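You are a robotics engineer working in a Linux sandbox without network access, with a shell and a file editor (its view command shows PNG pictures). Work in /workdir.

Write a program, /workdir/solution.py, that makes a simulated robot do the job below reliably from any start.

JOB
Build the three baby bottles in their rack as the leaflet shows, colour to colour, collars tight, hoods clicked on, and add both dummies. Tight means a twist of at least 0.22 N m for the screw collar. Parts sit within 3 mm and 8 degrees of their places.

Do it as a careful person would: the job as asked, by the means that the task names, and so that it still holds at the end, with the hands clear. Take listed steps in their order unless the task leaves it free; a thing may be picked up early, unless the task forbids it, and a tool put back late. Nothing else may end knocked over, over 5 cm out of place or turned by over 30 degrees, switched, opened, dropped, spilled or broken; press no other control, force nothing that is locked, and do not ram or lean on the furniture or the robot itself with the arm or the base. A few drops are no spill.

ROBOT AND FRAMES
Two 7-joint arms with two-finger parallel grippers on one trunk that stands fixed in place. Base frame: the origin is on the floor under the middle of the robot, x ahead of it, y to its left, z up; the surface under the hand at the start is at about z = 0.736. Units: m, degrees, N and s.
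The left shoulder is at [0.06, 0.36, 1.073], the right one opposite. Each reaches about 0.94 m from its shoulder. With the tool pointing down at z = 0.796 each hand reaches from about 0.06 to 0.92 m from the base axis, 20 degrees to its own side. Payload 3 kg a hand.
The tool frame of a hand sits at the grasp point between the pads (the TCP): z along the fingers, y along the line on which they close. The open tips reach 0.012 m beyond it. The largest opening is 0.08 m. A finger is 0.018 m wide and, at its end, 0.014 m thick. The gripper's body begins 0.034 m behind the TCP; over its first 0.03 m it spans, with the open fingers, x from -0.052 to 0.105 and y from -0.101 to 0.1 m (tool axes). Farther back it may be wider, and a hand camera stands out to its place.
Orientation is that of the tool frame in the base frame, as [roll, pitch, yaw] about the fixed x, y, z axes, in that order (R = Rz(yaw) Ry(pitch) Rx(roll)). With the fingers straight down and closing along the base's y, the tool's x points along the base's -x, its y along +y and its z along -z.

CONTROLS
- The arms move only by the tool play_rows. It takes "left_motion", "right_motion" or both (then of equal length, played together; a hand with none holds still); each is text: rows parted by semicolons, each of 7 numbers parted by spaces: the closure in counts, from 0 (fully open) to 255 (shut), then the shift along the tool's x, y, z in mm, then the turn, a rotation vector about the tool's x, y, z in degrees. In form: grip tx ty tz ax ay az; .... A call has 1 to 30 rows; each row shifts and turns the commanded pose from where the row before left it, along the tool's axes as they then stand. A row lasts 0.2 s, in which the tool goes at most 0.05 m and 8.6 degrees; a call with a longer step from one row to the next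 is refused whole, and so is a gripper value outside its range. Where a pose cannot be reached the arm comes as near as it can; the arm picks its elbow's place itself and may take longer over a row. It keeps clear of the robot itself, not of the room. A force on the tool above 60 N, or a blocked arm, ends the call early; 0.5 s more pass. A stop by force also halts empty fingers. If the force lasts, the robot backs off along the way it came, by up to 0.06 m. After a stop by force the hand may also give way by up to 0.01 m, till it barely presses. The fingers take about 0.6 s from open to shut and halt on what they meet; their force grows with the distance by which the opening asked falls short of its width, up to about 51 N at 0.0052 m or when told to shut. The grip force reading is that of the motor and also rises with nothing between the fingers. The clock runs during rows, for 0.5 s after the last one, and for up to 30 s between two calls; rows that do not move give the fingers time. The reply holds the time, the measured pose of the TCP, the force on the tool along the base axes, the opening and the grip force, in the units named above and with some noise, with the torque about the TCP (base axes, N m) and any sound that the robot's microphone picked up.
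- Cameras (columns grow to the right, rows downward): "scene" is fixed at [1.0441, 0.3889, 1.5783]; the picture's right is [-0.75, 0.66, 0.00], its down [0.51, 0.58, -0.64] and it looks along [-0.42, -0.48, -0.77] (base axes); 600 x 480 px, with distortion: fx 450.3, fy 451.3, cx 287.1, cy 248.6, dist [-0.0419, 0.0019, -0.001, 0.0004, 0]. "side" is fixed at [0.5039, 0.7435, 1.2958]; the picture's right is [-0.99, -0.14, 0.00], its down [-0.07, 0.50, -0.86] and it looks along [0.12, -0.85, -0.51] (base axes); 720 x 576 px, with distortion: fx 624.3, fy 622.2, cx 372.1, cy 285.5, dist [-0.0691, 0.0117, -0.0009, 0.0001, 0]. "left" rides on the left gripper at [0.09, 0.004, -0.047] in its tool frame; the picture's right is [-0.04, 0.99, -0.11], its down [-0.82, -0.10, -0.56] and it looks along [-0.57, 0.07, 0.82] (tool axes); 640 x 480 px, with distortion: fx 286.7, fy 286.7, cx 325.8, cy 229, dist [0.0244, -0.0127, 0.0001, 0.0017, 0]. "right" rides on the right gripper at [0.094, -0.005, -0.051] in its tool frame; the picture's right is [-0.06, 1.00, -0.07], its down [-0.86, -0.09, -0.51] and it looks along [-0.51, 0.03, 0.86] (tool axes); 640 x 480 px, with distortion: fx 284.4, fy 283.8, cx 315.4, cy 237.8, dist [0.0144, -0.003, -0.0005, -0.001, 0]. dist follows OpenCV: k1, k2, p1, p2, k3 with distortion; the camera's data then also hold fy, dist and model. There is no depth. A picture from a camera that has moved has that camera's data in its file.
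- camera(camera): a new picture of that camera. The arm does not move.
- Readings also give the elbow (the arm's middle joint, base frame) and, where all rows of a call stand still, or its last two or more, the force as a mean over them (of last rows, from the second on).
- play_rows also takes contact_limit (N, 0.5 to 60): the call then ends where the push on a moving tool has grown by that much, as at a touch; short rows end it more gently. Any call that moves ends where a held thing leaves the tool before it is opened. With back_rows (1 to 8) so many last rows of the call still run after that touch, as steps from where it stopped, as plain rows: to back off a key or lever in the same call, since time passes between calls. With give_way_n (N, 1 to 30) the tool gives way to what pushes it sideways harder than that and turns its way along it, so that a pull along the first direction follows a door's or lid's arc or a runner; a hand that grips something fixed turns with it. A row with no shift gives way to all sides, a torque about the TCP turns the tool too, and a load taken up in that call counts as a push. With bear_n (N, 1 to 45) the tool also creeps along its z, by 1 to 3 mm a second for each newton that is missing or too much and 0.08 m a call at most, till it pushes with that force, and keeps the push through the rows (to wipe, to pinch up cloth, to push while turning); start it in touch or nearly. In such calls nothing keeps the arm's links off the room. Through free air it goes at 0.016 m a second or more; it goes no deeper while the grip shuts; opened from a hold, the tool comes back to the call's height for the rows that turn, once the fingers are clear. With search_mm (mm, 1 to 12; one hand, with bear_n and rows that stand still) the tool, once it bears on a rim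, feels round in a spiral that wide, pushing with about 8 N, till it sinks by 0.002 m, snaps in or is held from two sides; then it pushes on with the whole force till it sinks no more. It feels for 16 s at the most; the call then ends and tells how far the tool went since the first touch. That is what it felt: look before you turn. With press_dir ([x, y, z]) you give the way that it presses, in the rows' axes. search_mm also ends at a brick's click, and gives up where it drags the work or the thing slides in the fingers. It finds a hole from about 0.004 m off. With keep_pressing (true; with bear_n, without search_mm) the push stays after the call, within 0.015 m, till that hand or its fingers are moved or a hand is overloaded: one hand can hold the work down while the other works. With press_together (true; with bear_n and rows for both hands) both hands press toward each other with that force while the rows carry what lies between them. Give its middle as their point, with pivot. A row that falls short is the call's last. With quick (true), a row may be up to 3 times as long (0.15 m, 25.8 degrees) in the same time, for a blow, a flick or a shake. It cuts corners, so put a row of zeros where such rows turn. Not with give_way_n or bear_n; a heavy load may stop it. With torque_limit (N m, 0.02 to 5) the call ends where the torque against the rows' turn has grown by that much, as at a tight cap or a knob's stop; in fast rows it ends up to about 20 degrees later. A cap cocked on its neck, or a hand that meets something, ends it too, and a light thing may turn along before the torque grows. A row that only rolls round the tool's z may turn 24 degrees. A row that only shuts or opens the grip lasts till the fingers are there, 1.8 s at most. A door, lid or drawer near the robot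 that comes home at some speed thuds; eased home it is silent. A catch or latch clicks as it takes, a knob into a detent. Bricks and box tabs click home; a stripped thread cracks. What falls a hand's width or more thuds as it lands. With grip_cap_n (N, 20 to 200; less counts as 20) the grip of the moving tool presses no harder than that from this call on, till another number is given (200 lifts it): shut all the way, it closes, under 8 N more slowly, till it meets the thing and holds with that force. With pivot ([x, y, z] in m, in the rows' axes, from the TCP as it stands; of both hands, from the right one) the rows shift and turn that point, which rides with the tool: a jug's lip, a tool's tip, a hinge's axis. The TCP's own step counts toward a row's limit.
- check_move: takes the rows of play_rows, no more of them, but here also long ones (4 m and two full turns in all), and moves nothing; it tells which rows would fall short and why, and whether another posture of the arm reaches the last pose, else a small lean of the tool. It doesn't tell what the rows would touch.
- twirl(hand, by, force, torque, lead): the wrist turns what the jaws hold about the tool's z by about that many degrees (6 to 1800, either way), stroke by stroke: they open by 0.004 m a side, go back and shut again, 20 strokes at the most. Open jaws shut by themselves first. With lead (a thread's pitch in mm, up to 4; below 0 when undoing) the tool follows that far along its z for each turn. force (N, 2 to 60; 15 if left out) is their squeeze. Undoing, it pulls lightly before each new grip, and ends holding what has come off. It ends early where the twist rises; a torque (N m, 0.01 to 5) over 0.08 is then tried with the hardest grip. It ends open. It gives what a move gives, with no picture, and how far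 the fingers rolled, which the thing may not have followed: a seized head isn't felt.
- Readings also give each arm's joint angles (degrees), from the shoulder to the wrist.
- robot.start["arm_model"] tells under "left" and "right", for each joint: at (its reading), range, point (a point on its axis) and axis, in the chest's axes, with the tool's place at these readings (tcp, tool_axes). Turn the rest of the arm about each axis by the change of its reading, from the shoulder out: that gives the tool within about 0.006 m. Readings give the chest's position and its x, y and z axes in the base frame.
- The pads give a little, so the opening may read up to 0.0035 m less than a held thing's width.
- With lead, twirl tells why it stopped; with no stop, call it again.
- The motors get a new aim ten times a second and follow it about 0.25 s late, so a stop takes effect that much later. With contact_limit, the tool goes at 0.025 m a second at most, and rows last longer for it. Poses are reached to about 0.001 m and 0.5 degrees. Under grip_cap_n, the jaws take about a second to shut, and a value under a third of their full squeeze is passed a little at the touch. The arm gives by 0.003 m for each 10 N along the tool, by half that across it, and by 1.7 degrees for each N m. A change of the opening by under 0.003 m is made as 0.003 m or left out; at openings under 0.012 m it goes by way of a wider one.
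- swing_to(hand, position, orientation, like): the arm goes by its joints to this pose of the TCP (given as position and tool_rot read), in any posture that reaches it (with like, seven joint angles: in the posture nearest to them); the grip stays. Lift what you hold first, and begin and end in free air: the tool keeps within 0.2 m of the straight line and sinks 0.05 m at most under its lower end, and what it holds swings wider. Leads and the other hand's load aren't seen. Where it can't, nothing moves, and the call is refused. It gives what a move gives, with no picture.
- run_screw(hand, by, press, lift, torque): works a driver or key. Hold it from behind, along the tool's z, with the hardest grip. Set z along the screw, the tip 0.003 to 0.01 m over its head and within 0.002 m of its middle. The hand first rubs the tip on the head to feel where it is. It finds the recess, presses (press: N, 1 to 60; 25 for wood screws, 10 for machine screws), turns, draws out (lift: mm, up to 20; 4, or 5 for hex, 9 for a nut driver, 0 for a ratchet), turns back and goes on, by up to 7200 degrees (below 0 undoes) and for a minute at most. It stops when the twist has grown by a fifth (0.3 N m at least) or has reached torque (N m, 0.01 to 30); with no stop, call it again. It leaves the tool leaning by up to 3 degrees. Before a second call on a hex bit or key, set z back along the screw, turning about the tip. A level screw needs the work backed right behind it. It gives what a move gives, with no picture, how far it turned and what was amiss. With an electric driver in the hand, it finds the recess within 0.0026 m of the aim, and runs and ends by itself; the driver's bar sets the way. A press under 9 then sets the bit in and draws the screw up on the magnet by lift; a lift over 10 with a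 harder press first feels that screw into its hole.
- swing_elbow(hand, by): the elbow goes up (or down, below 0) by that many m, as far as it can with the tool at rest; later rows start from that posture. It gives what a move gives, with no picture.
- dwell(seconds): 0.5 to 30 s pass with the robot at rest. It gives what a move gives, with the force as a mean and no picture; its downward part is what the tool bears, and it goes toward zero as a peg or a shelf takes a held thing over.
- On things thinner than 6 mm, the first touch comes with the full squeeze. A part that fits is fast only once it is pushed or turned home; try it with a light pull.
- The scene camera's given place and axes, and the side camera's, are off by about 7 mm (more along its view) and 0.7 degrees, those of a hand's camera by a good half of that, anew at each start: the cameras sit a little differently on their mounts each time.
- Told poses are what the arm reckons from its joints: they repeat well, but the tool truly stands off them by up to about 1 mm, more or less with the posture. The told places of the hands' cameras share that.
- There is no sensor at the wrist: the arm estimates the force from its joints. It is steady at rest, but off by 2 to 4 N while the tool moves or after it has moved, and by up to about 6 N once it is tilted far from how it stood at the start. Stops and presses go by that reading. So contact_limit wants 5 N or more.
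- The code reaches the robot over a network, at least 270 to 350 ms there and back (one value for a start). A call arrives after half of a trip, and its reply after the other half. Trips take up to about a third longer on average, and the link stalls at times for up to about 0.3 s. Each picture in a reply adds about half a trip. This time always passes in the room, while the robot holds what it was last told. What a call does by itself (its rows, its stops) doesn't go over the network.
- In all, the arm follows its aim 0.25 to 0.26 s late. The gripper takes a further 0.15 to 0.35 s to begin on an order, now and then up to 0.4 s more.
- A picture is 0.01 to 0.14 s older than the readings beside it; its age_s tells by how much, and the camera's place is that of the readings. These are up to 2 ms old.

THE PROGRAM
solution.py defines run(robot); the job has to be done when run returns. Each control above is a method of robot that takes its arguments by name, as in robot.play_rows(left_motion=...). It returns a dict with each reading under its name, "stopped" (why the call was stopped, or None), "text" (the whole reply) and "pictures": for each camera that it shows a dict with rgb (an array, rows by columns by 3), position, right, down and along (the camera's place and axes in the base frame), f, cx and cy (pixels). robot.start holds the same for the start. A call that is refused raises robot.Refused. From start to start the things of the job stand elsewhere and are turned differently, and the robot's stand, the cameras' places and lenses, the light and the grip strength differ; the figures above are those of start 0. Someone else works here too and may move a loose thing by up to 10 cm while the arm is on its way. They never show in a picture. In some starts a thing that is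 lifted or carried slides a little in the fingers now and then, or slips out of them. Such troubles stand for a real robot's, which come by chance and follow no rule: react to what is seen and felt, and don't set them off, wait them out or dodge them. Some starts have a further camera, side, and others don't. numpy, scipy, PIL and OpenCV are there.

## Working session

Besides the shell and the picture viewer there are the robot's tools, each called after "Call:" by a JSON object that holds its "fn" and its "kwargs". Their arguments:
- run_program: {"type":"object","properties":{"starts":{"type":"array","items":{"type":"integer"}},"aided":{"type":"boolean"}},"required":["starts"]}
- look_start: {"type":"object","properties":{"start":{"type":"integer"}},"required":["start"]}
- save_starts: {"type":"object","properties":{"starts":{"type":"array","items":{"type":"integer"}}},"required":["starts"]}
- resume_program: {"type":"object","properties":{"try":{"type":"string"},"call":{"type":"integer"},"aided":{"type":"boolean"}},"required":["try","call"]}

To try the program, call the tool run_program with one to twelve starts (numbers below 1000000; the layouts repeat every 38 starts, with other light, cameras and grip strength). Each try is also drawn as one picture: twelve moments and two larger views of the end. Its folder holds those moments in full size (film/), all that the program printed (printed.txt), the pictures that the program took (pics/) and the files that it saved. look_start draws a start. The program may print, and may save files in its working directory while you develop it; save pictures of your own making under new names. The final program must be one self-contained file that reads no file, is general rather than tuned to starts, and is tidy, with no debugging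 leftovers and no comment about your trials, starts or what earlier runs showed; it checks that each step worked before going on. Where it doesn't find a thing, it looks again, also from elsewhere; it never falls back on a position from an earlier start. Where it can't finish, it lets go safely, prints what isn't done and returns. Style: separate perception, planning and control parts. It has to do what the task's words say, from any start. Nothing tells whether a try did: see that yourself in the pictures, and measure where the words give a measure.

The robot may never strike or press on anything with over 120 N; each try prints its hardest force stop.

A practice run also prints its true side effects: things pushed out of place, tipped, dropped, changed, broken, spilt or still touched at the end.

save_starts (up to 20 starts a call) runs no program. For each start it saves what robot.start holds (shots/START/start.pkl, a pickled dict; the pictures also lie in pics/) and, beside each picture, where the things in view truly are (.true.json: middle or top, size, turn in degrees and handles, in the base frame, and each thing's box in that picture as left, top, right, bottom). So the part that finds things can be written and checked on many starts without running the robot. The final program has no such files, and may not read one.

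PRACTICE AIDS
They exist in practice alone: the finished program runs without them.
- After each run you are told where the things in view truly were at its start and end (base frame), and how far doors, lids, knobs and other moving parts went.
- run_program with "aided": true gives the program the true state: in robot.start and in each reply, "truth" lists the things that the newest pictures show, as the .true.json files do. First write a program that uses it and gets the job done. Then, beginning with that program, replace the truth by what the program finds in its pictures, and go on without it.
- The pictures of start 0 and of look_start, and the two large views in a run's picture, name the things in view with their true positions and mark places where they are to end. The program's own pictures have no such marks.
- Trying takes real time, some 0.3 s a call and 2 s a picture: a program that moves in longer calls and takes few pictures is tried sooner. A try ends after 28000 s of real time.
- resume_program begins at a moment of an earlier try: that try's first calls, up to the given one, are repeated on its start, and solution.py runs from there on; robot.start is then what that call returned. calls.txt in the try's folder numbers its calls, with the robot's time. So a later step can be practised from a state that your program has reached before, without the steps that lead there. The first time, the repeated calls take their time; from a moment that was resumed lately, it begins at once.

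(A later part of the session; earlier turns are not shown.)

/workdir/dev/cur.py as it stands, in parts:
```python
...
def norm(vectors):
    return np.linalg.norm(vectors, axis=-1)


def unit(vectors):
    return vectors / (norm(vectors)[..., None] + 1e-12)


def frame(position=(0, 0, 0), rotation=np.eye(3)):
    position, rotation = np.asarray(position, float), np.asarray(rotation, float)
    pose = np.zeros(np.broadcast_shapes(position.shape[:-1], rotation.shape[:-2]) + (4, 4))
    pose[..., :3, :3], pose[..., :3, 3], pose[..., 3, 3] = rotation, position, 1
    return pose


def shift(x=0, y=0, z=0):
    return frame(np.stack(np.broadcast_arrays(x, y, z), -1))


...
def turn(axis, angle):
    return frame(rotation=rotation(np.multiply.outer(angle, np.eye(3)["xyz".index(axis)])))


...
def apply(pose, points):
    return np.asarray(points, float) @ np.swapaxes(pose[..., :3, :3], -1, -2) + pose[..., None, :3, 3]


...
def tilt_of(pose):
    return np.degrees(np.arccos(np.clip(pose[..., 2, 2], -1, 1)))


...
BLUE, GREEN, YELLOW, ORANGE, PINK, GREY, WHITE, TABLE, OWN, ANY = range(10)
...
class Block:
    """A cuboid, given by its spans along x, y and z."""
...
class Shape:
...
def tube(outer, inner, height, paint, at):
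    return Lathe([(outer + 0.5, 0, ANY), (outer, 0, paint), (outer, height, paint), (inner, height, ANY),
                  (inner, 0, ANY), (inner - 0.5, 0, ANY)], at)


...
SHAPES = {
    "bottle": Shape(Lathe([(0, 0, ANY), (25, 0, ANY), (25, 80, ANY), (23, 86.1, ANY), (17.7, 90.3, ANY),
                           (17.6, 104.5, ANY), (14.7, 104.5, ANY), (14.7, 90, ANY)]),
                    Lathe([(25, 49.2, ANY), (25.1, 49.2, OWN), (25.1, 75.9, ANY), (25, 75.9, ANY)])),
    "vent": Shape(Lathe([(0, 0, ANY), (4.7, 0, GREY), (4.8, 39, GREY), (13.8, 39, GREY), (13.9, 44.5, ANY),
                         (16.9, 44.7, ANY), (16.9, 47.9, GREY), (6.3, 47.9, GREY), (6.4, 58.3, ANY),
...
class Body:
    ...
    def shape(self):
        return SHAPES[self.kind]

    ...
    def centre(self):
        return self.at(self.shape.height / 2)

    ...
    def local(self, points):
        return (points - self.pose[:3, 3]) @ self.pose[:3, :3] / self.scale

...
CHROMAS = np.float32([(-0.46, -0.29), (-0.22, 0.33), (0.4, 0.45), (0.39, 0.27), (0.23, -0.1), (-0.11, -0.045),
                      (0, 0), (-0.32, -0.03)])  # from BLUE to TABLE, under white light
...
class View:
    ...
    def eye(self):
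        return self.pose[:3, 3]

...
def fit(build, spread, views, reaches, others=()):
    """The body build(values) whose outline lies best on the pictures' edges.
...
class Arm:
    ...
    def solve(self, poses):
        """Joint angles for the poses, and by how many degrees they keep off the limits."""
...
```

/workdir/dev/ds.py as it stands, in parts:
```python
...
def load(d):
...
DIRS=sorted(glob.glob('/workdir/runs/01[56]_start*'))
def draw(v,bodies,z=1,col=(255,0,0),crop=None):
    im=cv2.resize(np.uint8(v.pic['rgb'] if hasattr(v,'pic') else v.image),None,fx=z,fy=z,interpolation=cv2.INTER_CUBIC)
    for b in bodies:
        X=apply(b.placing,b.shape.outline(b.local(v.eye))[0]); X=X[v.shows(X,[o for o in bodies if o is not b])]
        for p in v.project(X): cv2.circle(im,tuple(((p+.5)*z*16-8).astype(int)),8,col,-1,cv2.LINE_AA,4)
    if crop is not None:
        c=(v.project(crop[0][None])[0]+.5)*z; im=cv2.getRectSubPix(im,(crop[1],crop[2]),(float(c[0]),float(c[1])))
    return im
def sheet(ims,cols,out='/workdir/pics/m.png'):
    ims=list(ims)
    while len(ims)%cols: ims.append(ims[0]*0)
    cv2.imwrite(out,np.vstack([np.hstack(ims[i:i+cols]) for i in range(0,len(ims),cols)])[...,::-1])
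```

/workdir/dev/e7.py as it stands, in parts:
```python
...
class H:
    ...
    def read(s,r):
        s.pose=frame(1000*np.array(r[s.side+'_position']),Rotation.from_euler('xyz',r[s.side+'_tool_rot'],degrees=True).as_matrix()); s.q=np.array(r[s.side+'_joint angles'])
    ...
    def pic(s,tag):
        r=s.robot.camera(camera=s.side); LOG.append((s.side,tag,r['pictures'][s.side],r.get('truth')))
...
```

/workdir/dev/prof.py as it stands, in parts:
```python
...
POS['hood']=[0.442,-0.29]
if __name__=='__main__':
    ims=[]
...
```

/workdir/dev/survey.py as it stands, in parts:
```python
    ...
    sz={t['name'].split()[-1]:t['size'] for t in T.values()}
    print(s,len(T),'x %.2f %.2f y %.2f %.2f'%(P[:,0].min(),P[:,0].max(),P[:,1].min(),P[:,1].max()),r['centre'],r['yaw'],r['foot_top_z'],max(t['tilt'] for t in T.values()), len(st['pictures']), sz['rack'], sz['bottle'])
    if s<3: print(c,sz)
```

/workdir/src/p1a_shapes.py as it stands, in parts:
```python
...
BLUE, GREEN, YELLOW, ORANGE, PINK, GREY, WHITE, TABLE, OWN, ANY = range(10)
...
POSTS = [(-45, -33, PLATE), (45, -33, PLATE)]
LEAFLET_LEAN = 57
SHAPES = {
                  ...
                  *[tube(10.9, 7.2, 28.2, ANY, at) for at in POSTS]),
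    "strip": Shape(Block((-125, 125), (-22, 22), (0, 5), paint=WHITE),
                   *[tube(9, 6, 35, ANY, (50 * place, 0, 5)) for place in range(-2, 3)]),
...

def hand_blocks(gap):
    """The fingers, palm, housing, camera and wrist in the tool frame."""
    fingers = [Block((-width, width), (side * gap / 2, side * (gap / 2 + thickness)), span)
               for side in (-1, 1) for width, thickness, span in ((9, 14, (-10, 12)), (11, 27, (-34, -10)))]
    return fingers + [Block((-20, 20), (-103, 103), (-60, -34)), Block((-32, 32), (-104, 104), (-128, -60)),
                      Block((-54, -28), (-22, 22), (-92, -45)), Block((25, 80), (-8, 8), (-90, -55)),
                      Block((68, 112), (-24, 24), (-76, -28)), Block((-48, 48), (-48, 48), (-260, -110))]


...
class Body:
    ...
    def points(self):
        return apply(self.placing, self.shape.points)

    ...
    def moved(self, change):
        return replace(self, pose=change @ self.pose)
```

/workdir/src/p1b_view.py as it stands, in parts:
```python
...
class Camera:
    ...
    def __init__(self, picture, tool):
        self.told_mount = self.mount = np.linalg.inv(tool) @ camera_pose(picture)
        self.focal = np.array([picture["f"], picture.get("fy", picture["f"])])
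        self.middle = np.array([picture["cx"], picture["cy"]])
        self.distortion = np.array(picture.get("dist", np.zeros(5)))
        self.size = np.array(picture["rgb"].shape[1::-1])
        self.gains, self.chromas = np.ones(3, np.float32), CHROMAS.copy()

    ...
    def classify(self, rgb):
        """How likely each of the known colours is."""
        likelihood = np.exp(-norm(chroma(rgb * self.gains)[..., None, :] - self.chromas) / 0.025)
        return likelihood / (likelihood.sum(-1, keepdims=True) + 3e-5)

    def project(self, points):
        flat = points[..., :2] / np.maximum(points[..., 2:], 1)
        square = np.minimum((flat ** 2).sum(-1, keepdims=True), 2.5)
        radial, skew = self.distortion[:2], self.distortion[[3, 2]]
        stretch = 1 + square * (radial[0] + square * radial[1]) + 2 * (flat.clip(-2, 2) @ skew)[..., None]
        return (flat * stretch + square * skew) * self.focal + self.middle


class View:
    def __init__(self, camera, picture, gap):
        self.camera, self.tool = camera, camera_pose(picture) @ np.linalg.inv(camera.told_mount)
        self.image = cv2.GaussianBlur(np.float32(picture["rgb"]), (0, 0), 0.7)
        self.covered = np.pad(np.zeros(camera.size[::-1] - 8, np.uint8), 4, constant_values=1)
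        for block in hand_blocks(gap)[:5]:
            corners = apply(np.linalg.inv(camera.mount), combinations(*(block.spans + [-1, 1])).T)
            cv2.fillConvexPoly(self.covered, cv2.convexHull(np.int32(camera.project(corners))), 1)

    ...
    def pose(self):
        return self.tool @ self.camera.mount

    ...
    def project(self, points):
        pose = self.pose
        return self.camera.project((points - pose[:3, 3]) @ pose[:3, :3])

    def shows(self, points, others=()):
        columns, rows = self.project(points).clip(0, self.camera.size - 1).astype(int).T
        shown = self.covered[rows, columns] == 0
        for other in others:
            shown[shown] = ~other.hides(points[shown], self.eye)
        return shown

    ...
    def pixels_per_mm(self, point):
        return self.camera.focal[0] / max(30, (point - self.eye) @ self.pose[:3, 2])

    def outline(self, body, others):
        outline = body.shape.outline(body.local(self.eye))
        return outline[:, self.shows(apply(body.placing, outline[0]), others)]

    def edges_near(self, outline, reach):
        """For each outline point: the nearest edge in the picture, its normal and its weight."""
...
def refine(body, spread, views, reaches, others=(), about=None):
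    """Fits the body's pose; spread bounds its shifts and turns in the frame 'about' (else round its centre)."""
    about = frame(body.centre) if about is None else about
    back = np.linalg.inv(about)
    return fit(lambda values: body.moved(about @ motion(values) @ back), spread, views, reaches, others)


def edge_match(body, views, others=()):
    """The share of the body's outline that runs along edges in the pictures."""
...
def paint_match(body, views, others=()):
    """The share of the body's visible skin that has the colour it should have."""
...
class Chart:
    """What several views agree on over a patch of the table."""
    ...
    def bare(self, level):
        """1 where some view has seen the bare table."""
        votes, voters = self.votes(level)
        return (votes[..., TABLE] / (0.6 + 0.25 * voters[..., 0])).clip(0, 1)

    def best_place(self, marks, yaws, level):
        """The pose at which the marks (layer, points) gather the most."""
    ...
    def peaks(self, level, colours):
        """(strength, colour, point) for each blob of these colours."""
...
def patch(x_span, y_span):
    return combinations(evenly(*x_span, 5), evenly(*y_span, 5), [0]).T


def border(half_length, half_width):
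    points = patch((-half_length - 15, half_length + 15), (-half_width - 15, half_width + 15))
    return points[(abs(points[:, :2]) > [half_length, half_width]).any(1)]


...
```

View /workdir/pics/m.png

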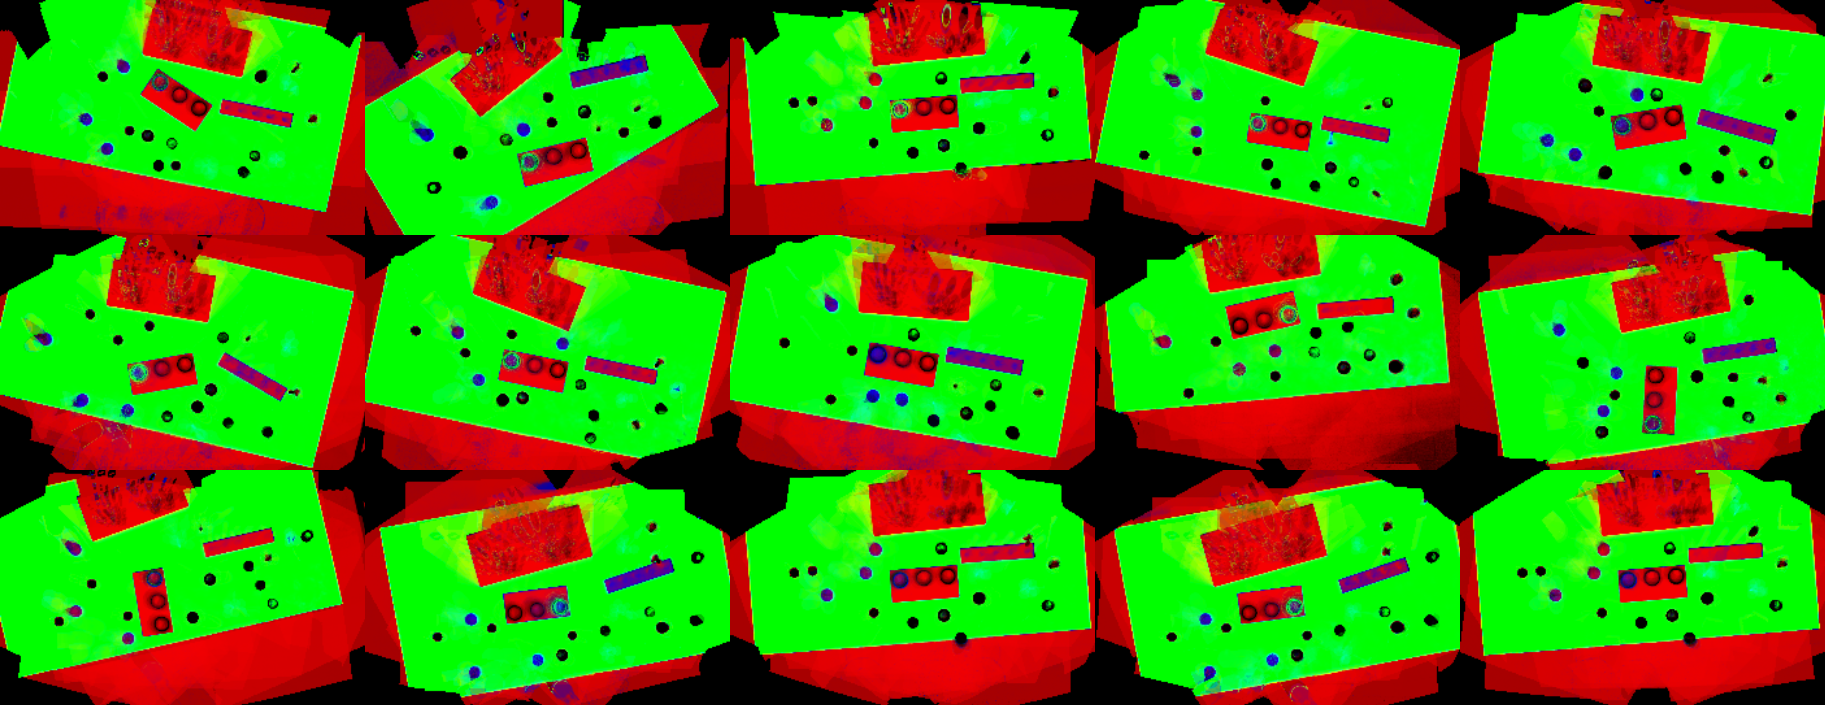

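```bash
cd /workdir/dev && cat >> ds.py <<'E'
def loadcal(d):
    st,cams,V,T=load(d); p,k,C=pickle.load(open(d+'/cal.pkl','rb'))
    for s,c in cams.items(): c.mount,c.gains,c.chromas=C[s]; c.chromas[:TABLE]=CHROMAS[:TABLE]
    for v in V: v.__init__(v.camera,v.pic,80)
    return 500*(st['left_position'][1]+st['right_position'][1]),cams,V,T,Body('rack',p,k)
E
cat > t2.py <<'E'
from ds import *
ims=[]
def fitshape(kind,mk,b,g0,sd,views,reaches,posef):
    x=np.zeros(len(sd)); sd=np.array(sd,float)
    def build(x):
        SHAPES[kind]=mk(g0+x[3:]); return replace(b,pose=posef(b.pose@shift(x[0],x[1])@turn('z',x[2]),g0+x[3:]))
    from scipy.spatial import cKDTree
    for reach in reaches:
        B=build(x); D=[]
        for v in views:
            o=v.outline(B,())
            if o.shape[1]>8: px=max(1,reach*v.pixels_per_mm(B.centre)); D.append((v,*v.edges_near(apply(B.placing,o),px),px,v.project(apply(B.placing,o[0]))))
        def res(x):
            B=build(x); out=[]
            for v,e,n,w,px,u0 in D:
                u,u2=v.project(apply(B.placing,B.shape.outline(B.local(v.eye)))); t=unit(u2-u); nn=t[:,::-1]*[1,-1]; i=cKDTree(np.c_[u,nn*3]).query(np.c_[u0,n*3])[1]; out.append(((u[i]-e)*unit(nn[i]+n)).sum(1))
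            return np.concatenate(out)
        r0=res(x); J=np.array([np.clip(res(x+e*.01)-r0,-.03,.03)*100 for e in np.eye(len(x))]); w0=np.concatenate([d[3] for d in D])*(abs(J)<2.99).all(0); wd=np.concatenate([d[3]*0+d[4]/2 for d in D]); dx=0*x
        for it in range(4):
            W=J*w0/(1+((r0+dx@J)/wd)**2); dx=-np.linalg.solve(W@J.T+np.diag(5/sd**2),W@r0+5*x/sd**2)
        x=x+dx
    return build(x),g0+x[3:],x[:3]
if __name__=='__main__':
  for d in DIRS[::2]:
    mid,cams,V,T,rack=loadcal(d); z=rack.pose[2,3]; k=rack.scale
    ch=Chart(V,(650,mid+50),(450,700)); bare=ch.bare(z)
    p=ch.best_place([(bare,border(130*k,26*k)),(-bare,k*patch((-125,125),(-20,20)))],range(0,180,3),z)
    mk=lambda g:Shape(Block((-g[0],g[0]),(-g[1],g[1]),(0,g[2]),paint=WHITE),*[tube(g[3] if i<1 else g[7],g[4] if i<1 else g[8],g[5] if i<1 else g[9],ANY,(g[6]*i,0,g[2])) for i in range(-2,3)])
    b=Body('strip',p@turn('z',180),k); vs=sorted(V,key=lambda v:norm(v.eye-b.centre)+1e3*~v.shows(b.centre[None])[0])[:5]
    s,g,x=fitshape('strip',mk,b,np.array([135,25,4,9,6,33,52,9,6,28.]),[5,5,3,8,3,2,1,1,5,3,1,1,5],vs,(6,4,4,3,2,1.5,1),lambda p,g:p)
    print(d[-7:],'k %.2f'%k,g.round(1),x,'%.2f'%edge_match(s,vs))
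    p=ch.best_place([(bare,patch((-30,-5),(-190,190))),(-2*bare,patch((5,60),(-190,190))),(bare,np.vstack([patch((5,60),(215,290)),patch((5,60),(-290,-215))]))],range(-50,51,2),z)
    l=Body('leaflet',p); S=[v for v in V if v.tag!='x']
    l,g,x=fitshape('leaflet',lambda g:Shape(Block((0,g[0]),(-g[1],g[1]),(-.5,0))),l,np.array([275,205,57.]),[10,10,3,20,20,5],S,(20,20,12,8,4,2,2),lambda p,g:p@turn('y',-g[2]))
    print('    leaflet',g,x,'%.2f'%edge_match(l,S))
    ims+=[draw(vs[1],[s,l],2,crop=(s.centre,640,480))]+[draw(V[0],[l])]
  sheet([cv2.resize(i,None,fx=.75,fy=.75,interpolation=cv2.INTER_AREA) for i in ims[:8]],4)
E
python3 t2.py
```

```text
_start0 k 1.00 [134.4  27.6   3.8   8.7   5.5  40.5  53.5   8.4   6.   27. ] [ 5.25 -1.62  0.49] 0.62
    leaflet [256.81 195.57  61.27] [ -2.27 -17.39  -1.06] 0.88
start42 k 1.01 [131.4  27.8   1.8  10.5   5.   33.1  50.    9.3   6.1  30.4] [-0.94 -0.03 -1.43] 0.34
    leaflet [256.68 215.85  62.59] [ 3.25 -0.79  0.22] 0.86
start11 k 1.08 [132.1  27.6   3.3   8.8   6.4  29.1  50.5   7.3   7.1  28.3] [-2.63 -0.21 -0.55] 0.36
    leaflet [256.57 213.46  62.03] [ 5.25 -0.94  0.07] 0.82
start15 k 0.99 [126.   27.5   3.7  10.8   8.1  34.3  49.4   7.2   6.9  28.6] [-0.31 -0.96  0.21] 0.38
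    leaflet [255.34 197.39  61.48] [ 4.62 -5.79  0.27] 0.78
start20 k 1.04 [133.   27.8   2.2   9.4   6.1  36.7  50.4   8.9   6.4  30.1] [-2.44 -2.13 -0.98] 0.33
    leaflet [279.41 216.11  61.43] [ 0.98 -2.26 -0.44] 0.89
start25 k 0.97 [130.9  27.7   2.6   8.6   5.7  35.6  51.6   7.3   7.1  29.9] [-1.94 -0.05  0.9 ] 0.44
    leaflet [260.36 196.91  61.46] [ 0.5  11.36  2.19] 0.86
_start4 k 1.01 [130.3  27.8   3.2  10.8   6.5  36.7  52.9   9.4   5.8  24.8] [-1.61 -1.19  1.41] 0.29
    leaflet [259.55 215.68  61.75] [ 2.41 -1.49  0.24] 0.83
start80 k 1.01 [130.5  27.8   2.8  10.5   6.8  32.7  50.2   8.3   6.3  30.9] [-2.32 -0.44 -1.48] 0.32
    leaflet [275.63 215.5   61.91] [2.78 0.55 0.26] 0.86
```

View /workdir/pics/m.png

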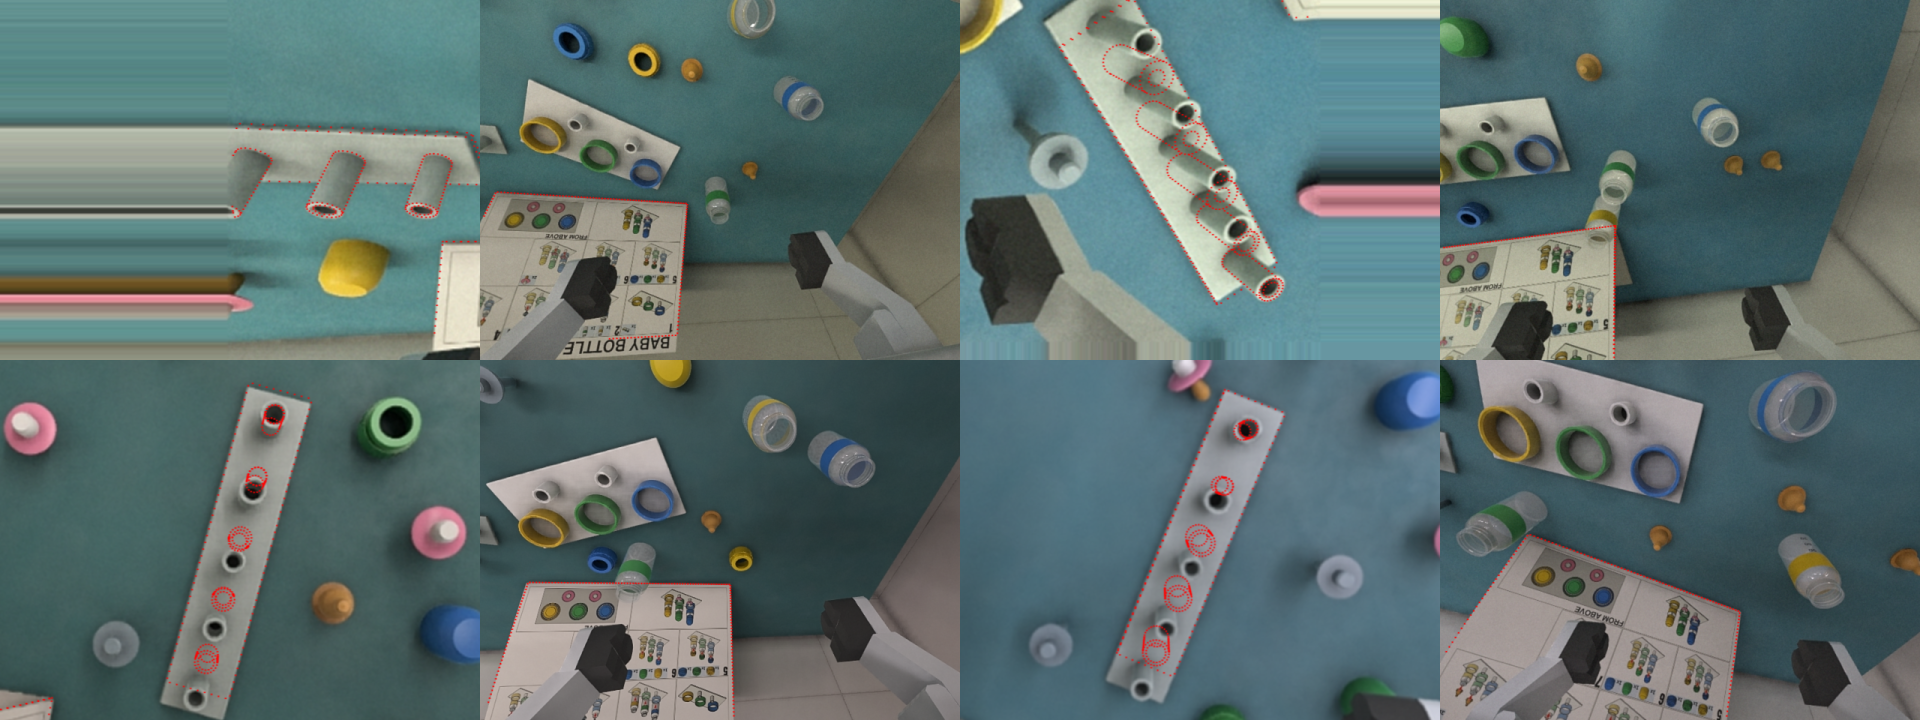

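```bash
cd /workdir/dev && sed -i 's/border(130\*k,26\*k)/border(150*k,30*k)/; s/patch((-125,125),(-20,20))/patch((-146,146),(-25,25))/; s/\[135,25,4,9,6,33,52,9,6,28.\]/[147,27.7,4,8.5,5.6,40,56,9.5,7,30.]/; s/\[275,205,57.\]/[300,215,62.]/; s/(-190,190)/(-210,210)/g; s/215,290/220,260/; s/-290,-215/-260,-220/' t2.py && python3 t2.py
```

```text
_start0 k 1.00 [143.1  27.7   2.6   6.8   6.3  41.3  54.1   9.9   7.1  33. ] [-3.   -0.41  0.56] 0.45
    leaflet [281.08 195.61  60.89] [  3.16 -16.21   0.93] 0.93
start42 k 1.01 [138.8  27.8   2.2   6.5   4.9  42.6  56.5  10.    6.4  30.7] [-5.41 -0.9   1.55] 0.48
    leaflet [300.   215.83  62.68] [ 3.25 -0.78  0.22] 0.87
start11 k 1.08 [143.8  27.6   3.4   8.5   5.9  39.9  57.    8.9   8.5  29.6] [-3.63 -0.94 -0.61] 0.64
    leaflet [300.   213.45  62.01] [ 5.25 -0.93  0.06] 0.83
start15 k 0.99 [144.8  27.5   3.9   7.3   6.3  39.2  54.3   8.5   7.5  35.3] [-3.1   0.07  0.18] 0.38
    leaflet [300.   197.34  61.99] [ 0.06 -7.68  0.28] 0.77
start20 k 1.04 [141.   27.8   1.9   6.8   5.4  40.3  56.9   8.7   8.1  29.4] [-0.92  1.14 -0.96] 0.56
    leaflet [303.42 216.12  61.36] [ 1.84  2.64 -0.44] 0.87
start25 k 0.97 [141.4  27.7   2.5   6.9   5.9  41.9  54.    7.8   7.1  29.8] [-2.05 -1.16  0.93] 0.45
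    leaflet [300.   196.93  61.42] [5.6  9.6  0.19] 0.87
_start4 k 1.01 [139.5  27.8   3.5   5.5   5.3  40.8  57.6   9.    7.7  29.5] [-5.16 -2.14  1.43] 0.47
    leaflet [300.31 215.69  61.79] [ 2.42 -1.48  0.24] 0.84
start80 k 1.01 [143.9  27.8   3.1   7.4   6.6  40.7  54.2   7.9   7.4  32.9] [-2.3  -1.35 -1.47] 0.37
    leaflet [300.7  215.51  61.93] [2.79 0.55 0.26] 0.86
```

View /workdir/pics/m.png

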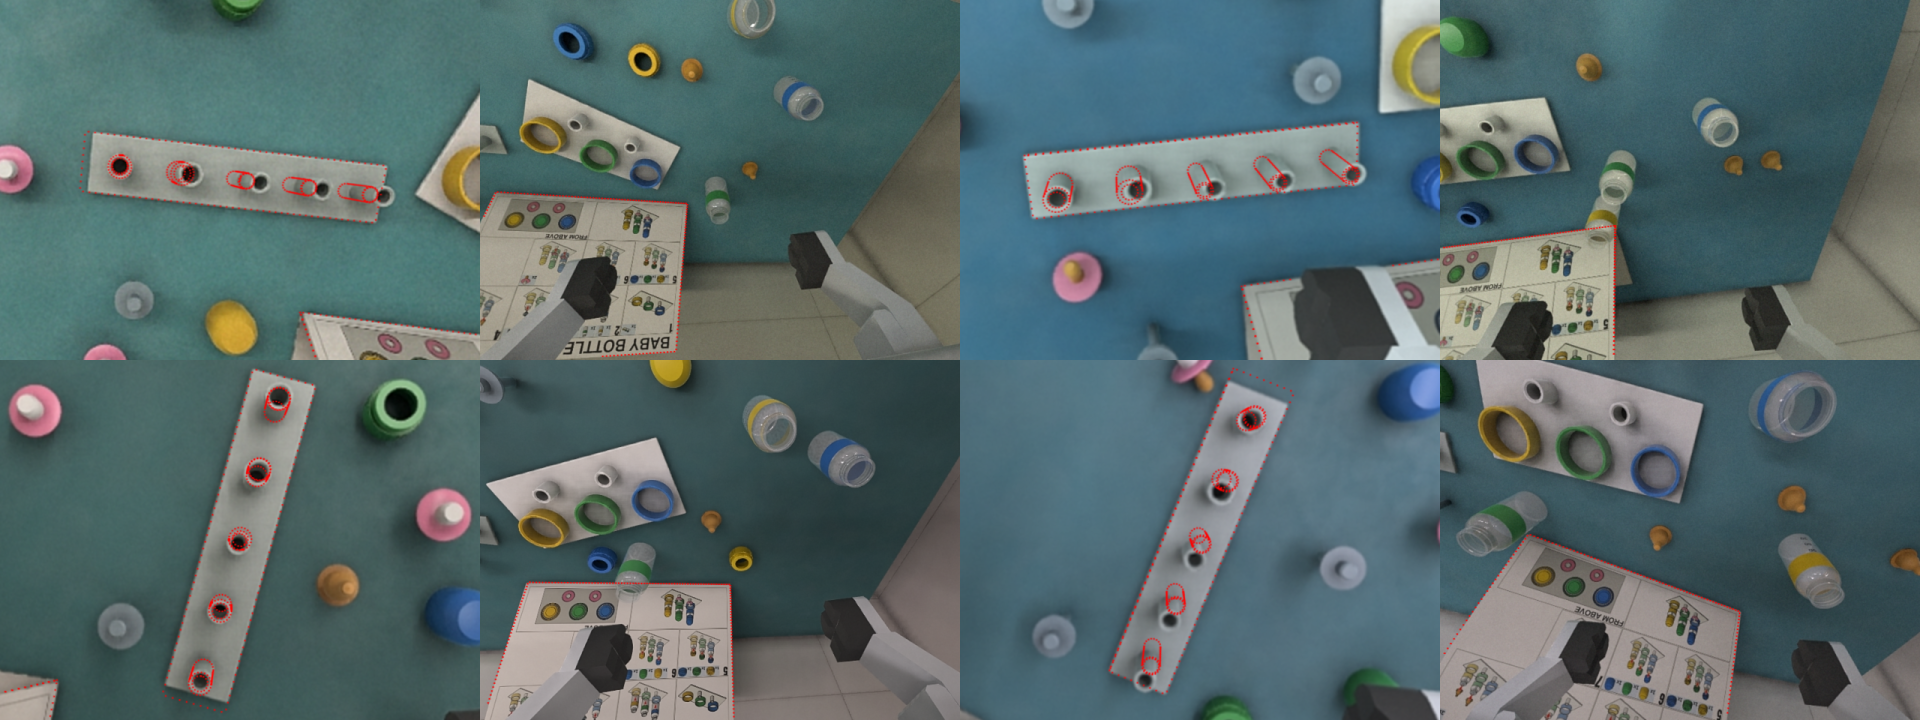

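```bash
cd /workdir/dev && sed -i 's/border(150\*k,30\*k)/border(140*k,29*k)/; s/patch((-146,146),(-25,25))/patch((-138,138),(-26,26))/; s/\[147,27.7,4,8.5,5.6,40,56,9.5,7,30.\]/[139,27.7,3.5,8.7,5.6,41,55.5,10,7,33.]/; s/(6,4,4,3,2,1.5,1)/(3,3,2,1.5,1,1)/; s/DIRS\[::2\]/DIRS[1::2]/' t2.py && python3 t2.py
```

```text
start32 k 1.07 [139.1  27.6   1.5   8.    5.6  41.3  57.   10.3   8.6  31.3] [-0.94  1.26  0.99] 0.58
    leaflet [300.   204.06  62.5 ] [7.6  3.59 0.76] 0.81
start10 k 0.94 [137.6  27.6   3.3   8.8   5.9  41.5  57.   10.8   7.1  29.4] [-2.63  0.02  0.66] 0.60
    leaflet [300.  197.9  62.2] [ 1.61 -6.44 -0.59] 0.88
start13 k 1.00 [139.5  27.5   3.1   8.    6.4  42.3  56.6   9.1   8.4  30.4] [-0.11 -0.88 -0.11] 0.54
    leaflet [300.   197.43  61.95] [3.55 7.87 0.55] 0.89
_start2 k 1.06 [136.5  27.6   3.6   7.7   5.7  40.7  56.2   9.2   8.   29.8] [-2.36 -2.01 -1.1 ] 0.54
    leaflet [299.99 211.18  61.68] [-0.96  1.37 -0.94] 0.93
start22 k 1.01 [136.6  27.5   3.4   9.3   5.2  43.6  54.5  10.3   7.3  32.2] [-1.52 -2.38 -0.01] 0.40
    leaflet [300.   214.62  62.65] [ 4.7   0.96 -0.43] 0.86
start35 k 0.97 [136.7  28.2   0.1   7.9   5.4  43.   56.5   9.    7.9  31.7] [-2.19 -0.08  0.26] 0.56
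    leaflet [295.48 223.98  60.84] [ 1.84 -2.75  1.56] 0.91
start73 k 0.97 [137.4  27.5   3.8   8.7   5.7  40.   56.8  10.7   7.1  28.9] [-1.82  1.6   0.59] 0.56
    leaflet [296.52 224.64  61.26] [ 3.69 -0.16 -0.31] 0.86
```

```bash
cd /workdir/src && python3 - <<'E'
s=open('p1a_shapes.py').read()
a=s.index('    "strip": Shape('); b=s.index('def hand_blocks')
s=s[:a]+'''    "strip": Shape(Block((-137.5, 137.5), (-27.6, 27.6), (0, 3.7)),
                   *[tube(8.7, 5.7, 40.5, ANY, (x, 0, 3.7)) for x in (-114, -57, 0)],
                   *[tube(10.8, 7.1, 29, ANY, (x, 0, 3.7)) for x in (57, 114)]),
    "leaflet": Shape(Block((0, 305), (-216, 216), (-0.5, 0), paint=WHITE)),
}
PAINTS = {"vent": GREY, "teat": ORANGE, "dummy": PINK}
FALLEN_TILTS = {"bottle": (90,), "vent": (75, 132), "teat": (110,), "collar": (90,), "hood": (92,), "dummy": (60, 131)}


'''+s[b:]
s=s.replace("LEAFLET_LEAN = 57","LEAFLET_LEAN = 62")
open('p1a_shapes.py','w').write(s)
E
cat > p1c_find.py <<'E'


def best_views(views, point, others=(), count=5):
    showing = [view for view in views if view.shows(point[None], others)[0]]
    return sorted(showing, key=lambda view: norm(view.eye - point))[:count]


def find_leaflet(chart, level):
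    """The leaflet's two boards, from the gap that they leave in the bare table."""
    bare = chart.bare(level)
    beside = np.vstack([patch((5, 60), (215, 260)), patch((5, 60), (-260, -215))])
    foot = chart.best_place([(bare, patch((-30, -5), (-200, 200))), (bare, beside),
                             (-2 * bare, patch((5, 60), (-210, 210)))], range(-50, 51, 2), level)

    def build(values):
        return Body("leaflet", foot @ shift(*values[:2]) @ turn("z", values[2]) @ turn("y", -LEAFLET_LEAN), 1 + values[3])

    front = fit(build, [10, 10, 3, 0.08], chart.views, (20, 20, 12, 8, 4, 2))
    ridge = frame(apply(front.placing, [[305, 0, 0]])[0])
    return [front, front.moved(ridge @ turn("z", 180) @ np.linalg.inv(ridge))]


def find_strip(chart, level, scale):
    bare = chart.bare(level)
    pose = chart.best_place([(bare, border(140 * scale, 29 * scale)), (-bare, scale * patch((-137, 137), (-26, 26)))],
                            range(0, 180, 3), level)
    views = best_views(chart.views, pose[:3, 3])
    return max((refine(Body("strip", pose @ turn("z", yaw), scale), [5, 5, 0, 0, 0, 2], views, (4, 3, 2, 1))
                for yaw in (0, 180)), key=lambda strip: edge_match(strip, views))


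def likeness(body, views, others=()):
    return edge_match(body, views, others) * min(1, 0.3 + 1.2 * paint_match(body, views, others))


def resting(part, tilt, azimuth, point, level):
    """The part resting at that level, with its coloured portion over or under the point."""
    part = replace(part, pose=turn("z", azimuth) @ turn("y", tilt))
    painted = part.points[np.isin(part.shape.paints, (OWN, part.colour))].mean(0)
    return part.moved(shift(*(point - painted)[:2], level - part.points[:, 2].min()))


def best_pose(part, point, level, fallen, views, others):
    """The likeness and pose of the part if it stands, or has fallen, at the point."""
    if fallen:
        guesses = [resting(part, tilt, azimuth, point, level)
                   for tilt in FALLEN_TILTS[part.kind] for azimuth in range(0, 360, 30)]
        spread = [8, 8, 6, 20, 20, 20]
        guesses = [refine(guess, spread, views[:3], (6, 4, 2), others) for guess in guesses]
        guesses = sorted(guesses, key=lambda guess: -likeness(guess, views[:3], others))[:3]
    else:
        guesses = [resting(part, tilt, 0, point, level) for tilt in (0, 180)[:1 + (part.kind in ("collar", "hood"))]]
        guesses += [guesses[0].moved(shift(z=7))] * (part.kind in ("vent", "dummy"))
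        spread = [8, 8, 3, 0, 0, 0]
    bodies = [refine(guess, spread, views, (5, 3, 2, 1), others) for guess in guesses]
    return max(((likeness(body, views, others), body) for body in bodies), key=lambda entry: entry[0])


def gap_between(body, point):
    return norm(body.points - point).min()
E
cd ../dev && cat > t3.py <<'E'
from ds import *
from multiprocessing import Pool
def one(d):
    mid,cams,V,T,rack=loadcal(d); z=rack.pose[2,3]; k=rack.scale; t0=time.time()
    ch=Chart(V,(650,mid+50),(450,700)); L=find_leaflet(ch,z); strip=find_strip(ch,z,k); t1=time.time()
    P=ch.peaks(z,range(6)); t2=time.time(); C=[]
    for s,c,p in P:
        vs=best_views(V,p,L)
        if len(vs)<1 or gap_between(L[0],p)<15: continue
        for kind in (('bottle','collar','hood') if c<3 else [('teat','dummy','vent')[c-3]]):
            O=L+[rack,strip]; sc,b=best_pose(Body(kind,np.eye(4),k,c),p,z,False,vs,O)
            t=min(T,key=lambda t:norm((t['c']-b.centre)[:2])); e=b.centre-t['c']
            C.append((sc,b,s,edge_match(b,vs,O),paint_match(b,vs,O),t['kind']+('*' if t['tilt']>20 else '') if norm(e[:2])<25 else '-',e,len(vs)))
    return d,len(P),(t1-t0,t2-t1,time.time()-t2),C,edge_match(strip,V),edge_match(L[0],V)
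if __name__=='__main__':
    R=Pool(2).map(one,DIRS); pickle.dump(R,open('/tmp/t3.pkl','wb'))
    for d,n,t,C,a,b in R: print(d[-7:],n,np.round(t,1),'%.2f %.2f'%(a,b),sum(c[5]==c[1].kind for c in C),end=' | ')
    A=[(c,r[0][-2:]) for r in R for c in r[3]]
    for kind in FALLEN_TILTS:
        f=lambda c,d:'%s:%.2f(s%.2f p%.2f %s%s)'%(d,c[0],c[2],c[4],c[5][:3],'^' if tilt_of(c[1].pose)>90 else '')
        G=sorted([(c,d) for c,d in A if c[1].kind==kind==c[5]],key=lambda x:x[0][0]); B=sorted([(c,d) for c,d in A if c[1].kind==kind!=c[5] and not (c[1].colour==2 and c[5]=='-' and kind!='bottle')],key=lambda x:-x[0][0])
        E=np.array([c[6] for c,d in G]); print('\n',kind,len(G),'med %.2f'%G[len(G)//2][0][0],'minpeak %.2f'%min(c[2] for c,d in G),np.median(E,0),E.std(0)); print('  low ',*[f(*x) for x in G[:6]]); print('  false',*[f(*x) for x in B[:6]])
E
export OMP_NUM_THREADS=1 OPENBLAS_NUM_THREADS=1; time python3 t3.py
```

```text
_start0 100 [1.7 1.8 9.3] 0.63 0.90 15 | start32 159 [ 1.8  1.5 13.7] 0.63 0.83 17 | start42 160 [ 1.7  1.6 13.5] 0.60 0.88 14 | start10 94 [1.9 1.8 8.5] 0.64 0.86 14 | start11 94 [1.9 1.7 9.1] 0.63 0.83 15 | start13 116 [1.8 1.7 9. ] 0.56 0.88 14 | start15 142 [ 1.8  1.7 11.2] 0.49 0.78 14 | _start2 142 [ 1.8  1.8 10.8] 0.51 0.93 15 | start20 150 [ 1.8  1.8 13.5] 0.57 0.88 15 | start22 135 [ 1.8  1.8 12.7] 0.45 0.86 15 | start25 96 [1.8 1.7 8.4] 0.60 0.87 15 | start35 99 [ 1.7  1.7 10.5] 0.58 0.87 13 | _start4 103 [ 1.7  1.8 10.6] 0.57 0.87 14 | start73 105 [ 1.8  1.8 11.3] 0.61 0.84 14 | start80 96 [ 1.9  1.6 10.2] 0.56 0.86 14 | 
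 bottle 45 med 0.29 minpeak 0.30 [-0.4  -2.9  -0.37] [6.4  6.96 2.25]
  low  11:0.03(s0.41 p0.23 bot) 13:0.03(s0.50 p0.09 bot) 73:0.04(s0.31 p0.25 bot) 22:0.04(s0.47 p0.18 bot) 10:0.06(s0.42 p0.05 bot) 13:0.06(s0.49 p0.30 bot)
  false 11:0.25(s0.90 p0.46 -) t0:0.20(s0.87 p0.62 -) t0:0.20(s0.73 p0.67 col) 22:0.19(s0.88 p0.64 hoo) 20:0.19(s0.75 p0.61 -) 20:0.19(s0.62 p0.54 col)

 vent 45 med 0.66 minpeak 0.47 [-0.09  0.01  1.16] [1.93 1.33 0.7 ]
  low  32:0.17(s0.78 p0.53 ven) 20:0.45(s0.47 p0.36 ven) 20:0.46(s0.48 p0.45 ven) 13:0.48(s0.90 p0.98 ven) 80:0.57(s0.88 p0.88 ven) 20:0.57(s0.59 p0.53 ven)
  false 10:0.28(s0.65 p0.57 bot) 35:0.28(s0.77 p0.82 bot) 73:0.28(s0.57 p0.70 bot) t0:0.27(s0.75 p0.63 bot) 35:0.26(s0.59 p0.74 bot) t0:0.24(s0.45 p0.55 bot)

 teat 45 med 0.65 minpeak 0.71 [-0.28 -0.09  0.57] [0.51 0.57 0.52]
  low  20:0.54(s0.82 p0.84 tea) t4:0.54(s0.71 p0.80 tea) 42:0.58(s0.79 p0.93 tea) 10:0.60(s0.79 p0.95 tea) 20:0.61(s0.85 p0.96 tea) 13:0.61(s0.85 p0.98 tea)
  false 10:0.20(s0.37 p0.36 -) 13:0.19(s0.29 p0.33 -) 20:0.19(s0.30 p0.29 -) 42:0.18(s0.45 p0.19 dum) 73:0.17(s0.44 p0.32 dum) t4:0.16(s0.47 p0.36 dum)

 collar 30 med 0.56 minpeak 0.53 [ 0.05  0.17 -0.08] [2.23 3.07 1.67]
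  low  22:0.34(s0.64 p0.60 col^) 11:0.38(s0.66 p0.76 col) 42:0.39(s0.53 p0.66 col) 20:0.40(s0.60 p0.74 col) 20:0.41(s0.62 p0.62 col^) 10:0.42(s0.67 p0.73 col^)
  false 25:0.44(s0.85 p0.98 hoo) 22:0.44(s0.90 p1.00 hoo) 25:0.42(s0.83 p0.98 hoo) 20:0.39(s0.89 p0.95 hoo) t0:0.39(s0.89 p0.99 hoo) t0:0.38(s0.87 p0.99 hoo)

 hood 30 med 0.68 minpeak 0.77 [-0.09  0.04 -0.7 ] [0.74 0.58 0.79]
  low  35:0.53(s0.86 p0.94 hoo) 80:0.58(s0.91 p1.00 hoo) 20:0.58(s0.91 p0.98 hoo) t4:0.59(s0.90 p0.98 hoo) 13:0.59(s0.83 p0.89 hoo) 32:0.60(s0.79 p0.96 hoo)
  false 25:0.71(s0.56 p0.64 col) t0:0.66(s0.73 p0.78 col) t2:0.65(s0.75 p0.82 col) 25:0.61(s0.66 p0.80 col) t4:0.61(s0.74 p0.82 col) 13:0.59(s0.76 p0.82 col)

 dummy 23 med 0.70 minpeak 0.62 [-0.62  3.72  3.66] [4.32 5.17 3.99]
  low  25:0.12(s0.66 p0.30 dum) 10:0.13(s0.64 p0.29 dum) 11:0.18(s0.68 p0.40 dum) 15:0.22(s0.66 p0.44 dum) 10:0.25(s0.64 p0.41 dum) 20:0.30(s0.76 p0.54 dum)
  false 42:0.33(s0.71 p0.46 dum) 80:0.27(s0.70 p0.43 dum) 10:0.15(s0.15 p0.37 -) 20:0.13(s0.19 p0.45 -) 73:0.13(s0.46 p0.28 dum) 15:0.13(s0.42 p0.27 dum)
real	1m55.897s
user	3m35.650s
sys	0m0.792s
```

```bash
cd /workdir/dev && cat > t4.py <<'E'
from ds import *
R=pickle.load(open('/tmp/t3.pkl','rb')); ims=[]
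PAL=np.array([(0,0,255),(0,200,0),(255,255,0),(255,128,0),(255,0,200),(120,120,150),(255,255,255),(0,90,90)])
for d,n,t,C,a,b in R:
    sel=[c for c in C if c[5]==c[1].kind and c[0]<{'dummy':.32,'vent':.47,'collar':.40,'bottle':.04}.get(c[5],0)]
    if not sel: continue
    mid,cams,V,T,rack=loadcal(d)
    for c in sel:
        for v in best_views(V,c[1].centre)[:1]:
            ims.append(draw(v,[c[1]],3,crop=(c[1].centre,220,220))); cv2.putText(ims[-1],d[-2:]+' %.2f %d'%(c[0],c[7]),(2,12),0,.45,(255,255,255))
            v.pic=dict(rgb=v.camera.classify(v.image)@PAL,o=v.pic); ims.append(draw(v,[],3,crop=(c[1].centre,220,220))); v.pic=v.pic['o']
    print(d[-2:],[(t['tilt'],t['yaw']) for t in T if t['kind']=='dummy'],end=' ')
sheet(ims[:32],8)
E
python3 t4.py
```

```text
32 [(0, -162.0), (0, 172.0)] 42 [(131, 61.0), (0, -157.0)] 10 [(0, 116.0), (0, -103.0)] 11 [(0, -26.0), (0, 46.0)] 13 [(0, 109.0), (60, -71.0)] 15 [(0, -37.0), (60, 17.0)] 20 [(0, -166.0), (0, -4.0)] 22 [(0, 165.0), (0, 84.0)] 25 [(0, 94.0), (0, 56.0)] 73 [(132, -141.0), (0, 37.0)] 
```

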